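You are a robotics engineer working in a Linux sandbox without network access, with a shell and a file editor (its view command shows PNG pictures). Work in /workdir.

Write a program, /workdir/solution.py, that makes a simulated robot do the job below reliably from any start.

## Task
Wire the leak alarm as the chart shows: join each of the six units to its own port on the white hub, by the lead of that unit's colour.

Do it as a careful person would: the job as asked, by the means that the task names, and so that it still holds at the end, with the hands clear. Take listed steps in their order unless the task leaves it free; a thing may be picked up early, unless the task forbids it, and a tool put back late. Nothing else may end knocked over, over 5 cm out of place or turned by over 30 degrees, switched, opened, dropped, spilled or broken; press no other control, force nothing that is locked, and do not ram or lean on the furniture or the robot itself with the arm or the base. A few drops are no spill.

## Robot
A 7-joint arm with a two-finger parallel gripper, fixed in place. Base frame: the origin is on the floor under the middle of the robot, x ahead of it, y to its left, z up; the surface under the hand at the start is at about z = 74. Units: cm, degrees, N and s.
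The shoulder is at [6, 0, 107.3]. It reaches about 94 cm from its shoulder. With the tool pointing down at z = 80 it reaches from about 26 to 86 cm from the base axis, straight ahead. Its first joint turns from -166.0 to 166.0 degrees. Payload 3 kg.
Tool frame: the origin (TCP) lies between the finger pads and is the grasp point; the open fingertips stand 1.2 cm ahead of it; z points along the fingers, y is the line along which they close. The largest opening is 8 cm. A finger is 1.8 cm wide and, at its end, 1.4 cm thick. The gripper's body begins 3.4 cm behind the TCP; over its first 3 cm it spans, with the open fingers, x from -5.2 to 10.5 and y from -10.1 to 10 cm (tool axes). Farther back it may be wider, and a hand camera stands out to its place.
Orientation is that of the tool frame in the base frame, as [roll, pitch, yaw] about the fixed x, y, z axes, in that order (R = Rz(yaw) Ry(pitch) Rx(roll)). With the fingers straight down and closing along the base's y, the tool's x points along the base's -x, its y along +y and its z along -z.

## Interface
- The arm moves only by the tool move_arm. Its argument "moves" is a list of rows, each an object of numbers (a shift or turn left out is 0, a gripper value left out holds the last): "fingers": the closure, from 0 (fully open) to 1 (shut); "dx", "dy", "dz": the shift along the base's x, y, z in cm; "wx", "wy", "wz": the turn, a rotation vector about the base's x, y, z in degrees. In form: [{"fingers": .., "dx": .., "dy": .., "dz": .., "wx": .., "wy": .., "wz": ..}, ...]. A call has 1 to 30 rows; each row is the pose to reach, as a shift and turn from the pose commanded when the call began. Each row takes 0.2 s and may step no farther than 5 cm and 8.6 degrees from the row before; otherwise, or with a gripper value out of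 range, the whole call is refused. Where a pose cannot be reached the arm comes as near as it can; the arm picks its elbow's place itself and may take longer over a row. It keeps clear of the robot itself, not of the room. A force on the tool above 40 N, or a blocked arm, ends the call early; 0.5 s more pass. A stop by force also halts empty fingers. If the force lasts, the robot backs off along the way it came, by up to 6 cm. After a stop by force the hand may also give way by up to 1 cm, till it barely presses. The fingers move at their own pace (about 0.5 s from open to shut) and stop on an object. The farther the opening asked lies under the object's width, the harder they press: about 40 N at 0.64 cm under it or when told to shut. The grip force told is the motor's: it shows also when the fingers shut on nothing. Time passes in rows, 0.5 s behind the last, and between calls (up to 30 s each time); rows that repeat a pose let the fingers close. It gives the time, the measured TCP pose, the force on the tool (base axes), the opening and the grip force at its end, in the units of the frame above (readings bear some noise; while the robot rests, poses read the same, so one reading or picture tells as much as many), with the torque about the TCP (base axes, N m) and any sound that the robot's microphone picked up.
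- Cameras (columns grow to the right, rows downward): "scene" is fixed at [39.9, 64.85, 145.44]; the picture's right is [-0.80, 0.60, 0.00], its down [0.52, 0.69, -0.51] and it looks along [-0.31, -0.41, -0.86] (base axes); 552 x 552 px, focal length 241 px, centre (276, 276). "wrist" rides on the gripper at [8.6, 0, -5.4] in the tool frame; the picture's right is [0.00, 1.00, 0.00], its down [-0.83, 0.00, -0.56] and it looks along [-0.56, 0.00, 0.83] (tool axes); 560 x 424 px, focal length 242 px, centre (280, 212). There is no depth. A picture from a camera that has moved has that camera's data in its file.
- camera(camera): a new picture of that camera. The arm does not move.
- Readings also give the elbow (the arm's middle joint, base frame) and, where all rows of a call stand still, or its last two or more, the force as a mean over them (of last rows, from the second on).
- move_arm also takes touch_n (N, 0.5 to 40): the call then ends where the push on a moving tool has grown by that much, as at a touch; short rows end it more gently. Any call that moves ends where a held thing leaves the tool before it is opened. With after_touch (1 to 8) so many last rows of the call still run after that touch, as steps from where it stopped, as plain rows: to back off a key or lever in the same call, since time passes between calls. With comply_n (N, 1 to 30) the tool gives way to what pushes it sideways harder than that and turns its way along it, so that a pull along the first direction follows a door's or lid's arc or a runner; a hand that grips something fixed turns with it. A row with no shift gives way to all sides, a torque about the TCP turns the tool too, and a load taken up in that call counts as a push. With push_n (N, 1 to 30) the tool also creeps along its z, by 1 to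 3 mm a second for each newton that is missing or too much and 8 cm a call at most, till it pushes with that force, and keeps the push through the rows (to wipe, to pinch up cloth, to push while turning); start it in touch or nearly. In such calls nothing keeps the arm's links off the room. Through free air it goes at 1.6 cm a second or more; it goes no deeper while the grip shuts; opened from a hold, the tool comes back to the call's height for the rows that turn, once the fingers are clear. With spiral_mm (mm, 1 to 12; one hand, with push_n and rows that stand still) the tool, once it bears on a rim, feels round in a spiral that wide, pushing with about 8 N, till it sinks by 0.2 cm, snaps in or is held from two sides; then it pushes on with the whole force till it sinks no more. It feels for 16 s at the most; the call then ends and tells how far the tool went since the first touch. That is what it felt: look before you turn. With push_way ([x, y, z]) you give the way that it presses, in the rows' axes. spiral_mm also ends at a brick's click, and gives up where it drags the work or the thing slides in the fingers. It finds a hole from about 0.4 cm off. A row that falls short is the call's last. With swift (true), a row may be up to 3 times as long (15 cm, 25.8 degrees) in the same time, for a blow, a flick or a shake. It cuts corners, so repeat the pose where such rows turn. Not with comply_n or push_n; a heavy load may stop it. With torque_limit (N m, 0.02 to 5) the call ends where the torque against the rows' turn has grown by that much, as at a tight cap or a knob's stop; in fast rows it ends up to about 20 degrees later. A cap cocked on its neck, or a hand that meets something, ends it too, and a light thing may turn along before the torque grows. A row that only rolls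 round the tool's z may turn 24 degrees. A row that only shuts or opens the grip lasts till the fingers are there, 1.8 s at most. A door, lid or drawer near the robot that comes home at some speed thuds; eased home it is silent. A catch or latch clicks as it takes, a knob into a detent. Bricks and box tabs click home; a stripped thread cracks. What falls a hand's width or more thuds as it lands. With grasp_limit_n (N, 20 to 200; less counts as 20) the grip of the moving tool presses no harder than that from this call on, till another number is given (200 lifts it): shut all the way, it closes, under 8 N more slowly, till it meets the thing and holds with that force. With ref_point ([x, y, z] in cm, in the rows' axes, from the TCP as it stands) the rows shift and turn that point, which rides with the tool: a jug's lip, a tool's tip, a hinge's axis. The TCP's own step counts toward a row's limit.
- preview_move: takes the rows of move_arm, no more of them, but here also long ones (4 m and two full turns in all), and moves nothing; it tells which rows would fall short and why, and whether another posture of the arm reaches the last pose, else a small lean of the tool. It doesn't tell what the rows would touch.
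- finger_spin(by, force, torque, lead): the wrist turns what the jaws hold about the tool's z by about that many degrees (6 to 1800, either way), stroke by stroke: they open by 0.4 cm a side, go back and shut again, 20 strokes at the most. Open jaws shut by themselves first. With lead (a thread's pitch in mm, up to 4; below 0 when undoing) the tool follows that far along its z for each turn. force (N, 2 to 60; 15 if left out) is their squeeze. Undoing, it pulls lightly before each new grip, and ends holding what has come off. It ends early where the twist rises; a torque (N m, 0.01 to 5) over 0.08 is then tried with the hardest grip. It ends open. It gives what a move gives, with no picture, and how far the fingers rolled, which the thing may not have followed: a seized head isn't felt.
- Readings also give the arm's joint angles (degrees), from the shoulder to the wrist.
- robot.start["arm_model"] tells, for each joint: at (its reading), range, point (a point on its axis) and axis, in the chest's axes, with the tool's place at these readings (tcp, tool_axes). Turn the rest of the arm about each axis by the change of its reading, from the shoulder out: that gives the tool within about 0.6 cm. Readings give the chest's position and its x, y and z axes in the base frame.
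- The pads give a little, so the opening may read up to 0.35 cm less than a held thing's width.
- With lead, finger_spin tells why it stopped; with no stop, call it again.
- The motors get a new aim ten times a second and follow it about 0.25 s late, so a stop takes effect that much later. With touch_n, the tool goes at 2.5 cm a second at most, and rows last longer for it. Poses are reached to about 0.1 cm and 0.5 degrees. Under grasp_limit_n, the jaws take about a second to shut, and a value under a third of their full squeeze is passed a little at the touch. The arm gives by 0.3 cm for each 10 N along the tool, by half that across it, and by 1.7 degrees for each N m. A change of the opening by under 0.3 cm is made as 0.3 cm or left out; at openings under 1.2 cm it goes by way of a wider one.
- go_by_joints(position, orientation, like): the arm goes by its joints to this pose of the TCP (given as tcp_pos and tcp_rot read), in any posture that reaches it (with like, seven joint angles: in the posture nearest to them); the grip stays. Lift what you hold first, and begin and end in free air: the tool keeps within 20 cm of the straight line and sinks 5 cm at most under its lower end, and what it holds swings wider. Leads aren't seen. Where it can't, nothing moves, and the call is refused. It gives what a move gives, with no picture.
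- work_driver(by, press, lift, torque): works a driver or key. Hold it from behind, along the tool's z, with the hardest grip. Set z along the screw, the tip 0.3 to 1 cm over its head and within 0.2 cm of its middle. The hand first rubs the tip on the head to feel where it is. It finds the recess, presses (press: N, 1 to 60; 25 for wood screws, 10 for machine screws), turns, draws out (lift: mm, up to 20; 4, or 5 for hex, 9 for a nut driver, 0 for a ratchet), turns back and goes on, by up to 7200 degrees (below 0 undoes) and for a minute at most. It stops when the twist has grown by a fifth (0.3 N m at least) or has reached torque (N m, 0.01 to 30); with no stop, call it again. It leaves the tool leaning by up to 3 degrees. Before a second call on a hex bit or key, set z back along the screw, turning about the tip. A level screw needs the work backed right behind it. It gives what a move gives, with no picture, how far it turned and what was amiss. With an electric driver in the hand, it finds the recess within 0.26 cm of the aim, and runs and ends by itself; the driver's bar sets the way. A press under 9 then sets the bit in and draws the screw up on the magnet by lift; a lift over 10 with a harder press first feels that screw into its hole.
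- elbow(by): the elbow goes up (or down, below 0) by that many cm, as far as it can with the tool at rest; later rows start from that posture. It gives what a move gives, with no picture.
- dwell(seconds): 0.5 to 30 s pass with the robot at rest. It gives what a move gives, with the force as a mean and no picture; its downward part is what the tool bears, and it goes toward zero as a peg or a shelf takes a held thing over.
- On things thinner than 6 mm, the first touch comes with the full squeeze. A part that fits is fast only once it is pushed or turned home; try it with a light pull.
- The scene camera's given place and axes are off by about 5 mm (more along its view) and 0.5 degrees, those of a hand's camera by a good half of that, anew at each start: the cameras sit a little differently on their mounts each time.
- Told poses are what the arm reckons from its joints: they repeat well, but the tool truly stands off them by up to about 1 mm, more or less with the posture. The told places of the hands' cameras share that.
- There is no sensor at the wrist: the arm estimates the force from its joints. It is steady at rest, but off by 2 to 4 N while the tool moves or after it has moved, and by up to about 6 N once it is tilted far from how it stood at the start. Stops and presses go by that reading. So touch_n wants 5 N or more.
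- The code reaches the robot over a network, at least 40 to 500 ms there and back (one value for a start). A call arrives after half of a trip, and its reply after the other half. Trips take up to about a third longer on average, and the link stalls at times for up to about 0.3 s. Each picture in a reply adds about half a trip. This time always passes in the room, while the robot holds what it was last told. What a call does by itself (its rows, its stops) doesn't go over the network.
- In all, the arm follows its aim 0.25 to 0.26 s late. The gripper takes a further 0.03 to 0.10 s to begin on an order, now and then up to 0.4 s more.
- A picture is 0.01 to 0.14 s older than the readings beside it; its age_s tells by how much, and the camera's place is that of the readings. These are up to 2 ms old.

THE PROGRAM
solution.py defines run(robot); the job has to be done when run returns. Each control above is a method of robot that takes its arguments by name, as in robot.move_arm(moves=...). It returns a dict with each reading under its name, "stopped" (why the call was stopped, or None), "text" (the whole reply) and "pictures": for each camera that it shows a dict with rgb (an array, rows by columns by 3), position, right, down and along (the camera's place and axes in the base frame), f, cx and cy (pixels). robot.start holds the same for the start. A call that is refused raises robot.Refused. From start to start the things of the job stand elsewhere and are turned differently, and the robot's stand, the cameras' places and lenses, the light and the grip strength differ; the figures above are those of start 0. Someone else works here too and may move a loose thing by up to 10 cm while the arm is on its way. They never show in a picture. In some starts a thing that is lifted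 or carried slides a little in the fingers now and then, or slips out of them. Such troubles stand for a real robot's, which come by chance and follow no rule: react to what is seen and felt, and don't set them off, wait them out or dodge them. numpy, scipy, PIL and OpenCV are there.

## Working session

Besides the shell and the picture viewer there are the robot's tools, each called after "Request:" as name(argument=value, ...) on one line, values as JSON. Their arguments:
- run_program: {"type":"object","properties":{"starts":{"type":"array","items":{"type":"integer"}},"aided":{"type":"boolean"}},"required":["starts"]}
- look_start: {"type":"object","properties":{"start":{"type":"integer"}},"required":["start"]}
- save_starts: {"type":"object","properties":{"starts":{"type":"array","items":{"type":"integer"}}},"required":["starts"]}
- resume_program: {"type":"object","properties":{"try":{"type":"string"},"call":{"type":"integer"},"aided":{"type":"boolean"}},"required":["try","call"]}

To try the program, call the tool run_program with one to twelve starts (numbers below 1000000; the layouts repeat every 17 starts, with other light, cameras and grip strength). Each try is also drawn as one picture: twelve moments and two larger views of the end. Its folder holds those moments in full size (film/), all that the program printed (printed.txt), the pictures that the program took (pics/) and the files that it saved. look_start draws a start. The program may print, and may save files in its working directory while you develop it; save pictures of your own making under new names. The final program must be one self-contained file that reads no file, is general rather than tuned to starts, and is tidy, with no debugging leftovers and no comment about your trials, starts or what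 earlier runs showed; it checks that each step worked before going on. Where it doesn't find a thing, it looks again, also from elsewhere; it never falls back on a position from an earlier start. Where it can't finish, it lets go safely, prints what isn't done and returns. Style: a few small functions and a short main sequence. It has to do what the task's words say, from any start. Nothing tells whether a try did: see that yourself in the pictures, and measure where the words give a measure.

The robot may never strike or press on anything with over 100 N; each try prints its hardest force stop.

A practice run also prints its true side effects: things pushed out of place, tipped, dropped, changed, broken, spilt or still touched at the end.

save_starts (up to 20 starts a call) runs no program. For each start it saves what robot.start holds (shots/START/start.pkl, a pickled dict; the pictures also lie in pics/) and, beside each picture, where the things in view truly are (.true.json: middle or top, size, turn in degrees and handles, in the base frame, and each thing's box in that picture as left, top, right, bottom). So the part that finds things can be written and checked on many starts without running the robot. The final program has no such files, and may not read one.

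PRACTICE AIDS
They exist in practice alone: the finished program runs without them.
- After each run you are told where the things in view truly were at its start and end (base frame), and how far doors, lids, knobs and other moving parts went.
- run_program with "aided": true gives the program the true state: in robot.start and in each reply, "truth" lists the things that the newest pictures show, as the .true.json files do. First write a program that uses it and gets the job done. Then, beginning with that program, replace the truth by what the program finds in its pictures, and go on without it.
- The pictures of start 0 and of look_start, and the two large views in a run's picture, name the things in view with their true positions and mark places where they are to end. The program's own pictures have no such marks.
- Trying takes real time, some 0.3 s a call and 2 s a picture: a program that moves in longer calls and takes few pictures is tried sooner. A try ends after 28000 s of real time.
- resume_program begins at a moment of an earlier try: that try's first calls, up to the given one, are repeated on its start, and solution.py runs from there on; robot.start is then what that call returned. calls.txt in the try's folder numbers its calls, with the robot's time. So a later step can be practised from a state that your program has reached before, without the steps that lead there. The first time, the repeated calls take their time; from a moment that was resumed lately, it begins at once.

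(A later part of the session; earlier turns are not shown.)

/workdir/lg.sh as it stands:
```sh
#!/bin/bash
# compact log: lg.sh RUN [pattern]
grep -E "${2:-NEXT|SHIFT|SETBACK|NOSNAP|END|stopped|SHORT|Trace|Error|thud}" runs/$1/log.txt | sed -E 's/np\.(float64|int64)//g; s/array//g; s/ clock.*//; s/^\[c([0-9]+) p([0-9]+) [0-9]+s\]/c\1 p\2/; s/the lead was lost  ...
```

```bash
cd /workdir && ./lg.sh 025_start64 'NEXT|SHIFT|SHED|SETBACK|NOSNAP|END|stopped|thud|REPRESS|REFUSED' 125 | sed -n '11,34p'; ./lg.sh 025_start64 'SHORT' 150 | tail -2; grep -E "^\[c1(1[5-9]|[23][0-9]|4[0-2]) .*untwist" runs/025_start64/log.txt | cut -c1-140; for r in 51 52 53 54 55 56 57 58 61 63; do echo == $r; ./lg.sh 025_start$r 'SHIFT|SHED|SETBACK|NOSNAP|END|stopped|SHORT|thud|REPRESS|REFUSED' 105; done
```

```text
c508 p60 NEXT yellow unit <[-17.8 -52.9] h-20 L1.1> [-12. 14.9] [-14.0 -9.6 ]
c533 p61 SETBACK the plug can't be taken where it was seen [-17.7 -41.8 29.2] [0.7, -0.9, 2.7]
c640 p70 NEXT red unit <[-16.9 -45.] h30 L1.1> [-12. -14.9] [-16.1 -23.2]
c670 p72 SHIFT red [-15.6 -44.3] [-22.2 -47.1 1.2] -15 0 7 [-16.1 -28.5 0. ] [-13. -37.9 0. ]
c681 p72 SETBACK the fingers did not close on the lead [-18.8 -40.8 29.8] [-0.5, 0.4, 1.1]
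c772 p81 NEXT purple unit <[-17.8 17.5] h0 L1.1> [-12. -22.5] [-16.1 -11.7 ]
c802 p87 NEXT purple port <[-16.4 -11.5] h100 L1.1> [-12. -7.] [-16.1 -11.7 ]
c828 p93 NEXT black unit <[-16.3 47.1] h10 L1.1> [-12. -30.0] [-15.1 -8.5]
c859 p99 NEXT black port <[-15.7 -11.8] h80 L1.0> [-12. -1.4] [-16.1 -24.3 ]
c865 p101 SHIFT black [-15.5 -10.3] [-15.6 -11.5 1.2] -105 180 1 [-16.1 -24.3 0. ] [-16.1 -24.3 0. ]
c930 p104 NEXT black port <[-21.2 -25.2] h-60 L1.0> [-12. -1.4] [-16.1 -24.3 ]
c976 p106 SHIFT black [-20.4 -26.4] [-22.7 -30.4 1.2] 90 0 5 [-16.1 -24.3 0. ] [-16.1 -24.3 0. ]
c991 p106 SETBACK the fingers did not close on the lead [-17.0 -24.8 25.9] [-0.1, -1.8, -0.4]
c1046 p109 NEXT black port <[-21.2 -25.2] h-60 L1.0> [-12. -1.4] [-16.1 -24.3 ]
c1088 p111 SHIFT black [-20.4 -26.5] [-15.8 -34.3 1.2] 15 180 12 [-16.1 -24.3 0. ] [-16.1 -24.3 0. ]
c1103 p111 SETBACK the fingers did not close on the lead [-16.8 -25.5 26.1] [2.0, -2.9, 2.8]
c1158 p114 NEXT black port <[-21.2 -25.2] h-60 L1.0> [-12. -1.4] [-16.1 -24.3 ]
c1200 p116 SHIFT black [-20.3 -26.5] [-21.6 -27.1 1.2] -120 180 1 [-16.1 -24.3 0. ] [-16.1 -24.3 0. ]
c1215 p116 SETBACK the fingers did not close on the lead [-16.6 -26.1 26.0] [-1.2, -2.6, 2.4]
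c1270 p119 NEXT black port <[-21.2 -25.2] h-60 L0.9> [-12. -1.4] [-16.1 -24.3 ]
c1312 p121 SHIFT black [-20.3 -26.5] [-19.2 -23.6 1.2] 60 180 5 [-16.1 -24.3 0. ] [-16.1 -24.3 0. ]
c1327 p121 SETBACK the fingers did not close on the lead [-16.6 -26.5 25.9] [1.5, -2.1, 1.4]
c1382 p124 NEXT black port <[-21.2 -25.2] h-60 L0.9> [-12. -1.4] [-16.1 -24.3 ]
c1424 p126 SHIFT black [-20.4 -26.4] [-13.9 -33.7 1.2] 15 180 14 [-16.1 -24.3 0. ] [-16.1 -24.3 0. ]
c3829 p241 SHORT [-16. 0. 30. 0. 0.] [ -0.1 -26.8 -4.3 177.4 -13.2 ] [-65.8, -81.7, 76.6, 131.3, 86.4, 87.9, 119.0]
c3836 p241 SHORT [-16. 0. 30. 0. 0.] [ -0.1 -26.8 -4.3 177.5 -13.2 ] [-67.5, -88.0, 74.8, 131.2, 90.0, 93.8, 118.8]
[c124 p30 401s] untwist [ -51.   40.   61.  123.  -50.   47. -183.] [-97. -74.  98. 120.  80.  75.  99.] 0
[c126 p30 403s] untwist [-89. -71.  91. 130.  76.  77.  97.] [-88. -73.  91. 130.  77.  78.  97.] 1
[c128 p30 406s] untwist [-80. -72.  83. 139.  72.  81.  96.] [-82. -82.  81. 138.  78.  90.  94.] 2
[c130 p30 409s] untwist [-75. -82.  73. 145.  72.  94.  93.] [-73. -78.  73. 145.  70.  90.  94.] 3
[c138 p30 431s] untwist [-100.  -73.   84.  106.   72.   91.  108.] [-100.  -75.   82.  106.   74.   93.  107.] 0
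[c140 p30 434s] untwist [-93. -74.  76. 114.  70.  96. 104.] [-93. -71.  77. 114.  68.  94. 105.] 1
== 51
c113 p30 SHIFT red [-6.0 -1.5] [-13.5 13.5 1.2] -60 0 18 [-13. -41.1 0. ] [-22.4 -52.6 0. ]
c171 p41 SHIFT red [-16.9 -4.6] [-20.8 -5.6 1.2] 0 0 3 [-16.1 -4.3 0. ] [-16.1 -4.3 0. ]
c195 p46 SHIFT red [-16.8 -4.4] [-21. -12.4 1.2] 0 0 9 [-16.1 -4.3 0. ] [-16.1 -4.3 0. ]
c219 p51 SHIFT red [-14.2 -11.4] [-13.4 -8.8 1.2] -105 0 2 [-16.1 -4.3 0. ] [-16.1 -4.3 0. ]
c298 p68 SHIFT yellow [-13.7 -6.0] [-14.0 -5.2 1.2] -60 0 0 [-16.1 5.1 0. ] [-16.1 5.1 0. ]
c569 p128 END 12 19
== 52
c225 p52 SHIFT green [-9.0 30.5] [-12.6 30.3 1.2] 90 0 5 [-16.1 26.1 0. ] [-16.1 36.6 0. ]
c283 p63 SHIFT green [-18.4 8.0] [-18.0 9.2 1.2] 90 180 1 [-16.1 11.4 0. ] [-16.1 11.4 0. ]
c286 p63 SETBACK the fingers did not close on the lead [-18.0 9.2 2.1] [0.9, 0.9, -0.3]
c303 p68 SHIFT green [-18.3 8.0] [-19.4 24.6 1.2] -30 0 13 [-16.1 11.4 0. ] [-16.1 11.4 0. ]
c308 p68 SETBACK stopped in row 9: the force on the tool changed by as much as was asked[-16.0 11.9 10. ]
c327 p73 SHIFT green [-17.5 7.2] [-16.7 8.4 1.2] 60 180 1 [-16.1 11.4 0. ] [-16.1 11.4 0. ]
c384 p84 SHIFT blue [-2.6 3.4] [-17.5 3.7 1.2] 0 0 10 [-16.1 37.6 0. ] [-16.1 27.1 0. ]
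c405 p86 . travel heard: thud
c406 p87 SHED [-16.1 -1.2 0. ]
c426 p92 SHIFT blue [-16.4 17.3] [-17.4 7.6 1.2] 90 0 5 [-16.1 35.5 0. ] [-16.1 25.0 0. ]
c540 p115 SHIFT blue [-15.2 28.5] [-13.3 29.1 1.2] 30 180 2 [-16.1 25.0 0. ] [-16.1 25.0 0. ]
c570 p120 SHIFT blue [-16.1 22.8] [-16.3 24. 1.2] 90 180 1 [-16.1 25.0 0. ] [-16.1 25.0 0. ]
c601 p125 SHIFT blue [-16.5 23.6] [-16.7 25.6 1.2] -75 0 1 [-16.1 25.0 0. ] [-16.1 25.0 0. ]
c699 p144 REPRESS
c717 p149 END 12 24
== 53
c254 p57 SHIFT purple [-5.5 13.8] [-16.3 7.4 1.2] 30 0 7 [-16.1 53.4 0. ] [-16.1 47.1 0. ]
c314 p68 SHIFT yellow [-16.5 2.7] [-16.2 4.0 1.2] 75 180 1 [-16.1 4.0 0. ] [-16.1 4.0 0. ]
c537 p116 END 12 17
== 54
c337 p77 SHIFT yellow [-16.3 3.0] [-15.7 4.1 1.2] 60 180 1 [-16.1 4.0 0. ] [-16.1 4.0 0. ]
c505 p113 END 12 16
== 55
c362 p82 SHIFT blue [-15.8 20.5] [-15.4 22.2 1.2] 75 180 1 [-16.1 21.9 0. ] [-16.1 21.9 0. ]
c448 p99 SHIFT green [-15.1 30.8] [-14.8 29.0 1.2] 90 0 1 [-16.1 -0.1 0. ] [-16.1 -0.1 0. ]
c498 p111 END 12 16
== 56
c449 p101 END 12 14
== 57
c170 p41 SHIFT purple [-13.9 -7.8] [-16.4 -7.1 1.2] -15 0 1 [-16.1 -2.2 0. ] [-16.1 -2.2 0. ]
c275 p63 SHIFT yellow [-16.8 -0.0] [-16.4 2.0 1.2] -90 0 1 [-16.1 0.9 0. ] [-16.1 0.9 0. ]
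c381 p86 SHIFT green [-7.7 31.8] [-13.7 13.7 1.2] 75 0 18 [-16.1 -36.9 0. ] [-16.1 -26.4 0. ]
c400 p87 . travel heard: thud
c403 p89 SHED [-16.1 18.7 0. ]
c453 p100 SHIFT green [-19.3 -0.4] [-18.7 0.8 1.2] 75 180 2 [-16.1 -1.2 0. ] [-16.1 -1.2 0. ]
c566 p124 END 12 19
== 58
c420 p96 END 12 13
== 61
c394 p91 END 12 12
== 63
c444 p101 END 12 14
```

```bash
cd /workdir && wc -l core.py job.py dev.py && cat core.py
```

```text
  523 core.py
  336 job.py
   43 dev.py
  902 total
import contextlib
import itertools
from typing import NamedTuple

import cv2
import numpy as np
from scipy import ndimage
from scipy.optimize import least_squares
from scipy.spatial.transform import Rotation

# Hue, saturation, and chroma beside a table of brightness 1.
TINTS = dict(red=(0, 0.81, 0.83), yellow=(50, 0.78, 0.98), green=(130, 0.56, 0.5), blue=(217, 0.77, 0.78), purple=(270, 0.57, 0.53))
TABLE, TABLE_EDGE, PORT_HEIGHT, PORT_PITCH, RING_RADIUS = 74.0, -33.0, 4.85, 2.8, 1.05
PLUG_RADIUS, PLUG_FRONT, PLUG_GRIP = 0.6, 1.45, -0.8
PLUG_PROFILE = np.array([(-2.5, 0.19), (-2.45, 0.28), (-1.5, 0.44), (-1.3, 0.6), (1.35, 0.6), (1.45, 0.55)]).T
PIN = dict(red=0.9, purple=0.9, black=0.9, yellow=1.4, green=1.4, blue=1.4)
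TILT, MOST_TILT, TIP_DROP, SAFE_HEIGHT, HANG = 25, 31, 1.47, 14, 52
HUB_VIEWS = [(-12, 0, 18, 0, 0), (-9, 10, 13, -30, 20), (-7, 22, 12, 0, 25), (-8, 0, 9, 0, 25), (-7, -22, 12, 0, 25), (-9, -10, 13, 30, 20), (-5, 0, 15, 0, 0)]
FINGER_ROW, WRIST_MIDDLE, ROUNDS = 272, 45, 45
AHEAD, LEFT, UP = np.eye(3)
FLAT = AHEAD + LEFT
HAND = np.vstack([np.mgrid[-x0:x1:5j, -y:y:15j, -z0:-z1:4j].reshape(3, -1).T for x0, x1, y, z0, z1 in (
    (0.9, 0.9, 2.6, -1.2, 1), (1.1, 1.1, 3.6, 1, 3.4), (2.2, 2.2, 10.1, 3.4, 6), (3.3, 3.3, 10.1, 6, 11),
    (5.2, 0, 4, 4.5, 11), (0, 10.5, 2.6, 4.2, 11), (6, 6, 6, 11, 28))])


def way(heading):
    return np.array([np.cos(np.radians(heading)), np.sin(np.radians(heading)), 0])


def bearing(vector):
    return np.degrees(np.arctan2(vector[1], vector[0]))


def wrap(angle):
    return (angle + 180) % 360 - 180


def ramp(value, zero, one):
    return np.clip((value - zero) / (one - zero), 0, 1)


def attitude(heading, tilt, roll=0.0):
    return Rotation.from_euler("ZXY", [heading, roll, 180 - tilt], degrees=True)


def lattice(middle, first, second, half_first, half_second, step):
    """A grid of points round a middle; rows run along the first direction."""
    a, b = (np.arange(-round(half / step), round(half / step) + 1) * step for half in (half_first, half_second))
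    return middle + a[:, None, None] * first + b[None, :, None] * second


class Plug(NamedTuple):
    colour: str
    middle: np.ndarray
    heading: float
    likeness: float = 1.0
    dip: float = 0.0

    def point(self, ahead, up=0.0):
        """A point in the plug's own axes; a plug that dips or rears still has one end on the table."""
        turn = Rotation.from_euler("ZY", [self.heading, self.dip], degrees=True)
        return self.middle + abs(turn.apply(PLUG_FRONT * AHEAD)) * UP + turn.apply([ahead, 0, up])


class Socket(NamedTuple):
    colour: str
    y: float
    name: str

    @property
    def place(self):
        return np.array([0, self.y, PORT_HEIGHT])


class Setback(Exception):
    """A step did not work out; the job goes on from a new look."""


class View:
    def __init__(self, picture, origin=np.zeros(3), turn=Rotation.identity()):
        axes = np.column_stack([picture[k] for k in ("right", "down", "along")])
        self.told = turn.inv().apply(picture["position"] - origin), turn.inv().as_matrix() @ axes
        self.place, self.axes = self.told
        self.f, self.centre = picture["f"], np.array([picture["cx"], picture["cy"]]) - 0.5
        rgb = picture["rgb"].astype(np.float32)
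        pixels = rgb[:FINGER_ROW].reshape(-1, 3)
        grey = pixels[pixels.min(axis=1) >= 0.7 * pixels.max(axis=1)]
        self.rgb = rgb / np.median(grey, axis=0)

    def remount(self, mount):
        place, axes = self.told
        self.place, self.axes = place + axes @ mount[:3], axes @ Rotation.from_rotvec(mount[3:], degrees=True).as_matrix()
        return self

    def project(self, points):
        local = (points - self.place) @ self.axes
        return self.centre + self.f * local[..., :2] / np.maximum(local[..., 2:], 0.1)

    def cast(self, pixel, height):
        ray = self.axes @ np.r_[(pixel - self.centre) / self.f, 1]
        return self.place + ray * (height - self.place[2]) / ray[2]

    def sample(self, points):
        uv = self.project(points).astype(np.float32)
        return cv2.remap(self.rgb[:FINGER_ROW], uv[..., 0], uv[..., 1], cv2.INTER_LINEAR, borderValue=(np.nan,) * 3)


def paint(rgb, evenly_lit=False):
    """How much of each lead colour every pixel holds, from 0 to 1."""
    rgb = cv2.GaussianBlur(np.nan_to_num(rgb, nan=1.0), (0, 0), 0.6)
    hue, saturation, value = cv2.split(cv2.cvtColor(rgb, cv2.COLOR_RGB2HSV))
    chroma = saturation * value
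    shares = {"black": ramp(value, 0.68, 0.35) * ramp(chroma, 0.16, 0.08)}
    for name, (own_hue, own_saturation, own_chroma) in TINTS.items():
        strength = ramp(chroma / own_chroma, 0.15, 0.7) if evenly_lit else ramp(chroma, 0.06, 0.14)
        shares[name] = np.minimum(strength, ramp(saturation / own_saturation, 0.2, 0.8)) * ramp(abs(wrap(hue - own_hue)), 32, 20)
    return shares


def spot_ports(view):
    """Six blobs of six colours in a row at the ports' pitch, left to right, or None."""
    blobs = []
    for name, share in paint(view.rgb).items():
        _, _, stats, middles = cv2.connectedComponentsWithStats((share > 0.4).astype(np.uint8))
        for (_, _, w, h, area), middle in zip(stats[1:], middles[1:]):
            point = view.cast(middle, TABLE + PORT_HEIGHT)
            scale = (point - view.place) @ view.axes[:, 2] / view.f
            if scale > 0 and 0.5 < area * scale**2 < 6 and max(w, h) * scale < 4:
                blobs.append((name, point))
    best, found = 0.6, None
    points = np.array([point for _, point in blobs])
    for left, right in itertools.permutations(points, 2):
        if abs(np.linalg.norm(right - left) / PORT_PITCH - 5) < 0.5 and np.cross(right - view.place, left - view.place)[2] > 0:
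            gaps = np.linalg.norm(np.linspace(left, right, 6)[:, None] - points, axis=2)
            row = dict(blobs[i] for i in gaps.argmin(axis=1))
            if len(row) == 6 and gaps.min(axis=1).max() < best:
                best, found = gaps.min(axis=1).max(), row
    return found


def ring_pixel(view, middle, heading):
    """Pixel of the middle of the coloured ring that lies near this point, or None."""
    for _ in range(4):
        grid = lattice(middle, UP, way(heading + 90), 1.4, 1.4, 0.04)
        pale, radius = view.sample(grid).min(axis=2), np.linalg.norm(grid - middle, axis=2)
        if np.isnan(pale).any():
            return None
        white, dark = np.percentile(pale[radius > 1.2], 70), np.median(pale[radius < 0.8])
        ink = np.clip(2 * (white - pale) / max(white - dark, 0.01) - 0.5, 0, 1) * (radius < 1.35)
        ink[radius < 0.5] = 1
        middle = np.tensordot(ink, grid, 2) / ink.sum()
    return view.project(middle) if abs(ink.sum() * 0.04**2 / (np.pi * RING_RADIUS**2) - 1) < 0.25 else None


def fit_hub(views):
    """The hub's middle and heading, fitted together with the error of the camera's mount, or None if the views disagree."""
    def port(x, k):
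        return [x[0], x[1], PORT_HEIGHT] + (2.5 - k) * PORT_PITCH * way(x[2] + 90)

    def misfit(x):
        return np.concatenate([v.remount(x[3:]).project(port(x, k)) - pixel for v, k, pixel in seen] + [1.5 * x[3:]])

    x = np.zeros(9)
    for _ in range(3):
        seen = [(v, k, ring_pixel(v.remount(x[3:]), port(x, k), x[2])) for v in views for k in range(6)]
        seen = [sight for sight in seen if sight[2] is not None]
        x = least_squares(misfit, x, loss="soft_l1").x
    log('hub', len(seen), np.median(abs(misfit(x))), x)
    return (np.array([x[0], x[1], 0]), x[2], x[3:]) if len(seen) > 9 and np.median(abs(misfit(x))) < 0.6 else None


def spot_units(left, right):
    """The units' sockets: metal rims that mirror each other about the hub, each with one colour all round it."""
    step = 0.04
    radius = np.linalg.norm(lattice(0, UP, LEFT, 1, 1, step), axis=2)
    hole, rim, near, around = ((radius > a) & (radius < b) for a, b in ((-1, 0.2), (0.22, 0.4), (-1, 0.7), (0.55, 1)))
    grids = [lattice(PORT_HEIGHT * UP + 22.5 * outward, UP, outward, 1.4, 11.5, step) for outward in (LEFT, -LEFT)]
    faces = [np.nan_to_num(view.sample(grid)) for view, grid in zip((left, right), grids)]
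    match = sum(cv2.filter2D(rgb.min(axis=2), -1, rim / rim.sum() - near / near.sum())
                - cv2.filter2D(rgb.max(axis=2), -1, hole / hole.sum() - near / near.sum()) for rgb in faces)
    sights = []
    for grid, rgb in zip(grids, faces):
        for colour, share in paint(rgb).items():
            score = match * (cv2.filter2D(share, -1, around / around.sum()) > 0.55) * (abs(grid[..., 2] - PORT_HEIGHT) < 0.4)
            sights.append((score.max(), Socket(colour, grid[..., 1].flat[score.argmax()], "unit")))
    log('units', *[f'{s.colour} {s.y:.2f} {score:.2f}' for score, s in sorted(sights) if score > 0.02])
    return list({socket.colour: socket for score, socket in sorted(sights) if score > 0.45}.values())


class Chart:
    """The table seen from straight above, pieced together from views."""

    def __init__(self, views, middle, half_depth, half_width, step, height=0.5):
        self.step, self.grid = step, lattice(middle * FLAT + height * UP, AHEAD, LEFT, half_depth, half_width, step)
        layers = np.array([v.sample(self.grid) for v in views])
        ranges = np.array([np.linalg.norm(self.grid - v.place, axis=2) for v in views]) + 1e3 * np.isnan(layers[..., 0])
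        self.rgb = np.take_along_axis(layers, ranges.argmin(axis=0)[None, ..., None], 0)[0]
        x, y = self.grid[..., 0], self.grid[..., 1]
        self.rgb[(x > -0.6) & (abs(y) < 38) | (x < TABLE_EDGE)] = np.nan
        value = np.nan_to_num(self.rgb.max(axis=2), nan=1.0)
        light = ndimage.uniform_filter(ndimage.grey_closing(ndimage.uniform_filter(value, 3), int(3 / step)), int(3 / step))
        self.shares = paint(self.rgb / np.clip(light, 0.5, 1.1)[..., None], evenly_lit=True)
        self.masks = {colour: share > 0.35 for colour, share in self.shares.items()}
        tinted = np.any([self.masks[colour] for colour in TINTS], axis=0)
        from_plugs = ndimage.distance_transform_edt(~ndimage.binary_opening(tinted, iterations=round(0.3 / step))) * step
        # Dark pixels by a coloured plug are its shadow or its pin, unless they join a black lead farther off.
        dark = self.shares["black"] > np.where(from_plugs < 0.9, 0.9, 0.45)
        self.masks["black"] = ndimage.binary_propagation(dark & (from_plugs > 2), np.ones((3, 3)), dark)

    def others(self, colour):
        return np.any([mask for name, mask in self.masks.items() if name != colour], axis=0)

    def clutter(self, plug):
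        """The area of cords and plugs that lie where the fingers go to take this plug."""
        offset = self.grid - plug.middle
        t, s = offset @ way(plug.heading), abs(offset @ way(plug.heading + 90))
        blocked = self.others(plug.colour) & ~(self.masks["black"] & (s < 1)) | self.masks[plug.colour] & (s > 1.1)
        return (blocked & (t > -2.6) & (t < 1.5) & (s < 2.6)).sum() * self.step**2

    def room(self, colour):
        """Every cell's distance from the nearest lead of another colour, the board or the table's edge."""
        bare = ~self.others(colour) & ~np.isnan(self.rgb[..., 0])
        return ndimage.distance_transform_edt(np.pad(bare, 1))[1:-1, 1:-1] * self.step

    def pinned(self, plug):
        """The share of a lead that lies beyond the first place where it runs under something, seen from this plug."""
        pieces, _ = ndimage.label(self.masks[plug.colour], np.ones((3, 3)))
        own = pieces[np.linalg.norm(self.grid - plug.middle, axis=2) < 0.6].max()
        return 1 - (pieces == own).sum() / (pieces > 0).sum() if own else 1

    def touch(self, first, second):
        return (ndimage.binary_dilation(self.masks[first], iterations=3) & self.masks[second]).sum() > 3

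    def length_from(self, colour, end):
        """Every cell's distance from an end of a lead, along that lead, up to 20."""
        cord = ndimage.binary_dilation(self.masks[colour], iterations=round(0.7 / self.step))
        reached, length = np.linalg.norm(self.grid - end, axis=2) < 1, 0
        for _ in range(20):
            length = length + ~reached
            reached = ndimage.binary_dilation(reached, iterations=round(1.2 / self.step), mask=cord)
        return length

    def dangling(self):
        """Whether a lead shows far thicker than it would on the table, as it does when it hangs from the hand."""
        return any(ndimage.binary_opening(mask, iterations=round(0.3 / self.step)).sum() * self.step**2 > 32 for mask in self.masks.values())

    def pinches(self, colour, end):
        """Where two fingers fit round a plug or a single strand: how well, the place, its heading and its length from the end."""
        offsets = lattice(0, AHEAD, LEFT, 3.2, 3.2, self.step)
        others, own = (mask.astype(np.float32) * self.step**2 for mask in (self.others(colour), self.masks[colour]))
        share, length, found = self.shares[colour], self.length_from(colour, end), []
        blurred = cv2.GaussianBlur(share, (0, 0), 0.35 / self.step)
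        for heading in range(0, 180, 15):
            t, s = abs(offsets @ way(heading)), abs(offsets @ way(heading + 90))
            line, hand = (t < 1.2) & (s < 0.13), (t < 1.2) & (s < 2.45)
            filled, thickness = (cv2.filter2D(image, -1, line / line.sum()) for image in (share, blurred))
            crowding = 2 * cv2.filter2D(others, -1, 1.0 * hand) + cv2.filter2D(own, -1, 1.0 * hand * (s > 0.85))
            score = np.where(filled > 0.4, filled - np.sqrt(abs(crowding)) - 0.7 * (abs(thickness - 0.6) < 0.14), -9)
            peaks = (filled > 0.4) & (score == ndimage.maximum_filter(score, round(1 / self.step)))
            found += zip(score[peaks], self.grid[peaks], itertools.repeat(heading), length[peaks])
        return found

    def refine(self, plug):
        """The place and heading at which a plug's shape best covers its colour."""
        near = np.linalg.norm(self.grid - plug.middle, axis=2) < 4
        cells, share = self.grid[near] - plug.middle, self.shares[plug.colour][near]

        def misfit(x):
            t, s = ((cells - [x[0], x[1], 0]) @ way(plug.heading + x[2] + turn) for turn in (0, 90))
            return ramp(np.interp(t, *PLUG_PROFILE) - abs(s), -0.15, 0.15) * ramp(PLUG_FRONT - t, -0.15, 0.15) - share

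        x = least_squares(misfit, np.zeros(3), x_scale=[0.1, 0.1, 3]).x
        return plug._replace(middle=plug.middle + [x[0], x[1], 0], heading=plug.heading + x[2])

    def gap(self, socket):
        """How far the plug stands out of this socket, or None where there is none."""
        x, s = self.grid[:, 0, 0], abs(self.grid[0, :, 1] - socket.y)
        share, gaps = self.shares[socket.colour], np.arange(-0.5, 1.6, 0.05)
        radius, zone = share[:, s < 1.1].sum(axis=1) * self.step / 2, (x < -1.8) & (x > -5)
        errors = [np.std((np.interp(x + PLUG_FRONT + gap, *PLUG_PROFILE) - radius)[zone]) for gap in gaps]
        return gaps[np.argmin(errors)] if share[zone & (x > -3.5)][:, s < 0.35].mean() > 0.5 else None

    def plugs(self, colour):
        """Up to two plugs of this colour, the clearest first."""
        offsets = lattice(0, AHEAD, LEFT, 3.6, 3.6, self.step)
        scores = []
        headings = np.arange(-180, 180, 10)
        for heading in headings:
            t, s = offsets @ way(heading), abs(offsets @ way(heading + 90))
            body, tail = (abs(t) < 1.35) & (s < 0.55), (t < -1.5) & (t > -3.2) & (s < 0.25)
            flanks, nose = (abs(t) < 1.4) & (s > 0.8) & (s < 1.3), (t > 1.7) & (t < 3) & (s < 0.4)
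            kernel = body / body.sum() + 0.25 * tail / tail.sum() - 0.6 * flanks / flanks.sum() - 0.25 * nose / nose.sum()
            scores.append(cv2.filter2D(self.shares[colour], -1, kernel, borderType=cv2.BORDER_CONSTANT))
        best, score, found = np.argmax(scores, axis=0), np.max(scores, axis=0), []
        while len(found) < 2 and score.max() > 0.68:
            cell = np.unravel_index(score.argmax(), score.shape)
            found.append(Plug(colour, self.grid[cell] + 0.1 * UP, headings[best[cell]], score[cell]))
            offset = self.grid - self.grid[cell]
            score[(abs(offset @ way(found[-1].heading)) < 3.4) & (abs(offset @ way(found[-1].heading + 90)) < 1)] = 0
        return found


def outline(view, plug, corner, size):
    """The plug's shape as it would show in this square of the picture."""
    angles = np.linspace(0, 2 * np.pi, 24)[:, None]
    rim = np.cos(angles) * way(plug.heading + 90) + np.sin(angles) * (plug.point(0, 1) - plug.point(0))
    rings = [4 * (view.project(plug.point(ahead) + radius * rim) - corner) + 1.5 for ahead, radius in PLUG_PROFILE.T]
    mask = np.zeros((4 * size, 4 * size), np.float32)
    for pair in zip(rings, rings[1:]):
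        cv2.fillConvexPoly(mask, cv2.convexHull(np.vstack(pair).round().astype(np.int32)), 1)
    return cv2.resize(mask, (size, size), interpolation=cv2.INTER_AREA)


def measure_dip(view, plug):
    """Its cord may tip a plug either way, which shows from behind; gives the plug with its dip, or None if it is gone."""
    corner = view.project(plug.middle).round().astype(int) - [40, 46]
    crop = view.rgb[corner[1] - 5:corner[1] + 85, corner[0] - 5:corner[0] + 85]
    value = cv2.GaussianBlur(crop.max(axis=2), (0, 0), 0.6)
    darkness = -np.log(np.clip(value, *np.percentile(value, [3, 50])) + 0.01)
    share, fits = np.float32(darkness if plug.colour == "black" else paint(crop, evenly_lit=True)[plug.colour]), []
    trust = 1 - 0.015 * np.arange(-5, 6)[:, None]**2
    for dip in range(-20, 25):
        mask = outline(view, plug._replace(dip=dip), corner, 80)
        edges = cv2.GaussianBlur(mask, (0, 0), 0.7) - cv2.GaussianBlur(mask, (0, 0), 3)
        fits.append(((trust * cv2.matchTemplate(share, edges / np.linalg.norm(edges), cv2.TM_CCORR)).max(), dip, mask))
    _, dip, mask = max(fits, key=lambda fit: fit[0])
    filled = (paint(crop)[plug.colour][5:-5, 5:-5] * mask).sum() / mask.sum()
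    log('hover', filled, dip, *[p for p in true_plugs(plug.colour) if np.linalg.norm(p.middle - plug.middle) < 3])
    return plug._replace(dip=dip * (abs(dip) > 3)) if filled > 0.6 else None


class Pose(NamedTuple):
    place: np.ndarray
    heading: float = 0.0
    tilt: float = TILT

    def shifted(self, shift):
        return self._replace(place=self.place + shift)


class Arm:
    """The robot, worked in a frame that can be moved onto the board."""

    def __init__(self, robot):
        self.robot, self.reading = robot, robot.start
        self.origin, self.turn, self.mount = np.zeros(3), Rotation.identity(), np.zeros(6)
        self.shoulder = np.array(robot.start["chest position"]) + robot.start["arm_model"]["point"][0]
        self.seated, self.misses, self.shifted, self.snapped = [], [], [], False

    def reframe(self, origin, heading):
        turn = Rotation.from_euler("z", heading, degrees=True)
        self.shoulder = turn.inv().apply(self.shoulder - origin)
        self.origin, self.turn = self.origin + self.turn.apply(origin), self.turn * turn

    @property
    def rotation(self):
        return self.turn.inv() * Rotation.from_euler("xyz", self.reading["tcp_rot"], degrees=True)

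    @property
    def pose(self):
        heading, _, pitch = self.rotation.as_euler("ZXY", degrees=True)
        return Pose(self.turn.inv().apply(self.reading["tcp_pos"] - self.origin), heading, wrap(180 - pitch))

    @property
    def holding(self):
        return self.reading["gripper_width"] > 0.15 and self.reading["finger_force"] > 5

    def wrist_turn(self, pose):
        """How far the last joint stands from the middle of its range in this pose."""
        return wrap(pose.heading - bearing(pose.place - self.shoulder) - WRIST_MIDDLE)

    def reaches(self, pose):
        axis = attitude(pose.heading, pose.tilt).apply(UP)
        wrist = pose.place - 21 * axis - self.shoulder
        return 24 < np.hypot(wrist @ axis, np.linalg.norm(np.cross(wrist, axis)) - 8.8) < 70.5

    def nearest(self, pose):
        """This pose, drawn toward the shoulder if it lies too far out."""
        inward = way(bearing(self.shoulder - pose.place))
        return next((pose.shifted(step * inward) for step in range(40) if self.reaches(pose.shifted(step * inward))), pose)

    def fits(self, pose):
        """Whether the hand reaches this pose and keeps off the board, the chart and the seated plugs."""
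        x, y, z = (pose.place + attitude(pose.heading, pose.tilt).apply(HAND)).T
        hits = (x > -1) & (abs(y) < 39) & (z < 13) | (x > 6 + 0.35 * z) & (abs(y) < 24) & (z < 41)
        for socket in self.seated:
            hits |= (x > -4.5) & (abs(y - socket.y) < 1.3) & (z < 6)
        return self.reaches(pose) and abs(self.wrist_turn(pose)) < 155 and not hits.any()

    def call(self, rows, **options):
        try:
            self.reading = self.robot.move_arm(moves=rows, **options)
        except self.robot.Refused as refusal:
            log('REFUSED', refusal)
            return str(refusal)
        self.snapped |= "snap" in self.reading["text"]
        return self.reading["stopped"]

    def flatten(self, pose):
        """A pose as five numbers, with the heading that lies within the wrist's range."""
        return np.r_[pose.place, bearing(pose.place - self.shoulder) + WRIST_MIDDLE + self.wrist_turn(pose), pose.tilt]

    def move(self, *poses, opening=None, pace=4.0, **options):
        """Go through the poses; gives why the arm stopped early, or None."""
        path = [self.flatten(self.pose)]
        for goal in map(self.flatten, poses):
            step = goal - path[-1]
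            count = int(max(np.linalg.norm(step[:3]) / pace, np.linalg.norm(step[3:]) / 7)) + 1
            path += list(np.linspace(path[-1], goal, count + 1)[1:])
        path = path[1:] + path[-1:]
        grip = {} if opening is None else {"fingers": 1 - opening / 8}
        for first in range(0, len(path), 30):
            rows = []
            for point in path[first:first + 30]:
                shift = self.turn.apply(point[:3] - self.pose.place)
                twist = self.turn.apply((attitude(*point[3:]) * self.rotation.inv()).as_rotvec(degrees=True))
                rows.append(dict(zip(("dx", "dy", "dz", "wx", "wy", "wz"), np.r_[shift, twist].tolist()), **grip))
            stopped = self.call(rows, **options)
            error = self.flatten(self.pose) - point
            if stopped or np.linalg.norm(error[:3]) > 1.5 or np.linalg.norm(wrap(error[3:])) > 4:
                if not stopped: log('SHORT', point, error, self.reading['joint angles'])  #dev
                return stopped or "out of reach"
        return None

    def travel(self, pose, **options):
        """Up, across and down, so as to pass over the board and the cords; once more if a joint runs to its end."""
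        for _ in range(2):
            over = [p.shifted(max(SAFE_HEIGHT - p.place[2], 0) * UP) for p in (self.pose, pose)]
            stopped = self.move(*over, pose, **options)
            if stopped != "out of reach" or self.pose.place[2] < 10:
                break
            self.untwist()
        return stopped

    def untwist(self):
        """Bring the elbow back to the top, so that no joint runs to its end. A shoulder that has flipped needs the hand drawn in."""
        home = self.pose
        inward = way(bearing(self.shoulder - home.place))
        like = [bearing(self.turn.apply(-inward)), 0, 0, 125, 0, 70, 0]
        for attempt in range(4):
            if attempt:
                self.move(self.pose.shifted(5 * inward + 4 * UP))
            before = self.reading['joint angles']  #dev
            with contextlib.suppress(self.robot.Refused):
                self.reading = self.robot.go_by_joints(position=self.reading["tcp_pos"], orientation=self.reading["tcp_rot"], like=like)
            log('untwist', np.round(before), np.round(self.reading['joint angles']), attempt)
            if abs(self.reading["joint angles"][2]) < 80:
                break
        if attempt:
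            self.move(home)

    def grip(self, opening):
        self.call([{"fingers": 1 - opening / 8}] * 3)
        return self.reading["gripper_width"]

    def picture(self):
        return self.robot.camera(camera="wrist")["pictures"]["wrist"]

    def look(self, picture=None):
        return View(picture or self.picture(), self.origin, self.turn).remount(self.mount)


def find_hub(arm):
    """Look round for the hub and move the arm's frame roughly onto it; gives the ports, left to right."""
    start = bearing(arm.pose.place - arm.shoulder)
    ports = spot_ports(View(arm.robot.start["pictures"]["wrist"]))
    for heading in np.clip(start + np.sign(start) * np.array([-20, 20, -60, 60, -100, 0, -40]), -110, 110):
        if not ports:
            arm.move(Pose(arm.shoulder + 38 * way(heading) - 2 * UP, heading, 15))
            ports = spot_ports(arm.look())
    if not ports:
        raise Setback("the hub was not found")
    row = np.array(list(ports.values()))
    arm.reframe(row.mean(axis=0) - PORT_HEIGHT * UP, bearing(row[0] - row[-1]) - 90)
    return [Socket(colour, (2.5 - k) * PORT_PITCH, "port") for k, colour in enumerate(ports)]


def feel_table(arm):
    """Touch a bare spot with the fingertips and put the frame's floor there."""
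    arm.move(Pose(np.array([-14, 0, 26]), 0, -5), opening=2.2)
    arm.untwist()
    table = Chart([arm.look()], -16 * AHEAD, 12, 27, 0.15)
    spot = table.grid.reshape(-1, 3)[table.room(None).argmax()] * FLAT
    arm.travel(Pose(spot + 3.5 * UP))
    if not arm.move(Pose(spot), touch_n=6, pace=0.15):
        raise Setback("the table was not felt")
    log('table', arm.pose.place, arm.origin, arm.reading['ft_force'])
    arm.reframe((arm.pose.place[2] - TIP_DROP) * UP, 0)
    arm.move(arm.pose.shifted(13 * UP))
    arm.untwist()


def find_board(arm):
    """Move the arm's frame exactly onto the hub; gives the twelve sockets. While one is missing, it looks from other places."""
    ports = find_hub(arm)
    feel_table(arm)
    for offset in (0, UP - AHEAD, LEFT + 2 * UP, -LEFT - 2 * AHEAD):
        pictures = []
        for x, y, z, heading, tilt in HUB_VIEWS:
            arm.travel(Pose(np.array([x, y, z]) + offset, heading, tilt))
            pictures.append(arm.picture())
        fit = fit_hub([arm.look(picture) for picture in pictures])
        if fit:
            middle, heading, arm.mount = fit
            arm.reframe(middle, heading)
            units = spot_units(arm.look(pictures[2]), arm.look(pictures[4]))
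            if len(units) == len(ports):
                return units + ports
    raise Setback("the sockets were not all found")


def survey(arm, colours):
    """A chart of the whole table; while one of these leads does not show, it is made again from other places."""
    for offset in (0, 10, -10):
        views = []
        for y in sorted((-32, 0, 32), reverse=bool(arm.pose.place[1] > 0)):
            arm.travel(Pose(np.array([-16, y + offset, 30]), 0, -12))
            views.append(arm.look())
        table = Chart(views, -16 * AHEAD, 19, 60, 0.15)
        if all(table.masks[colour].sum() > 100 for colour in colours):
            break
    return table
```

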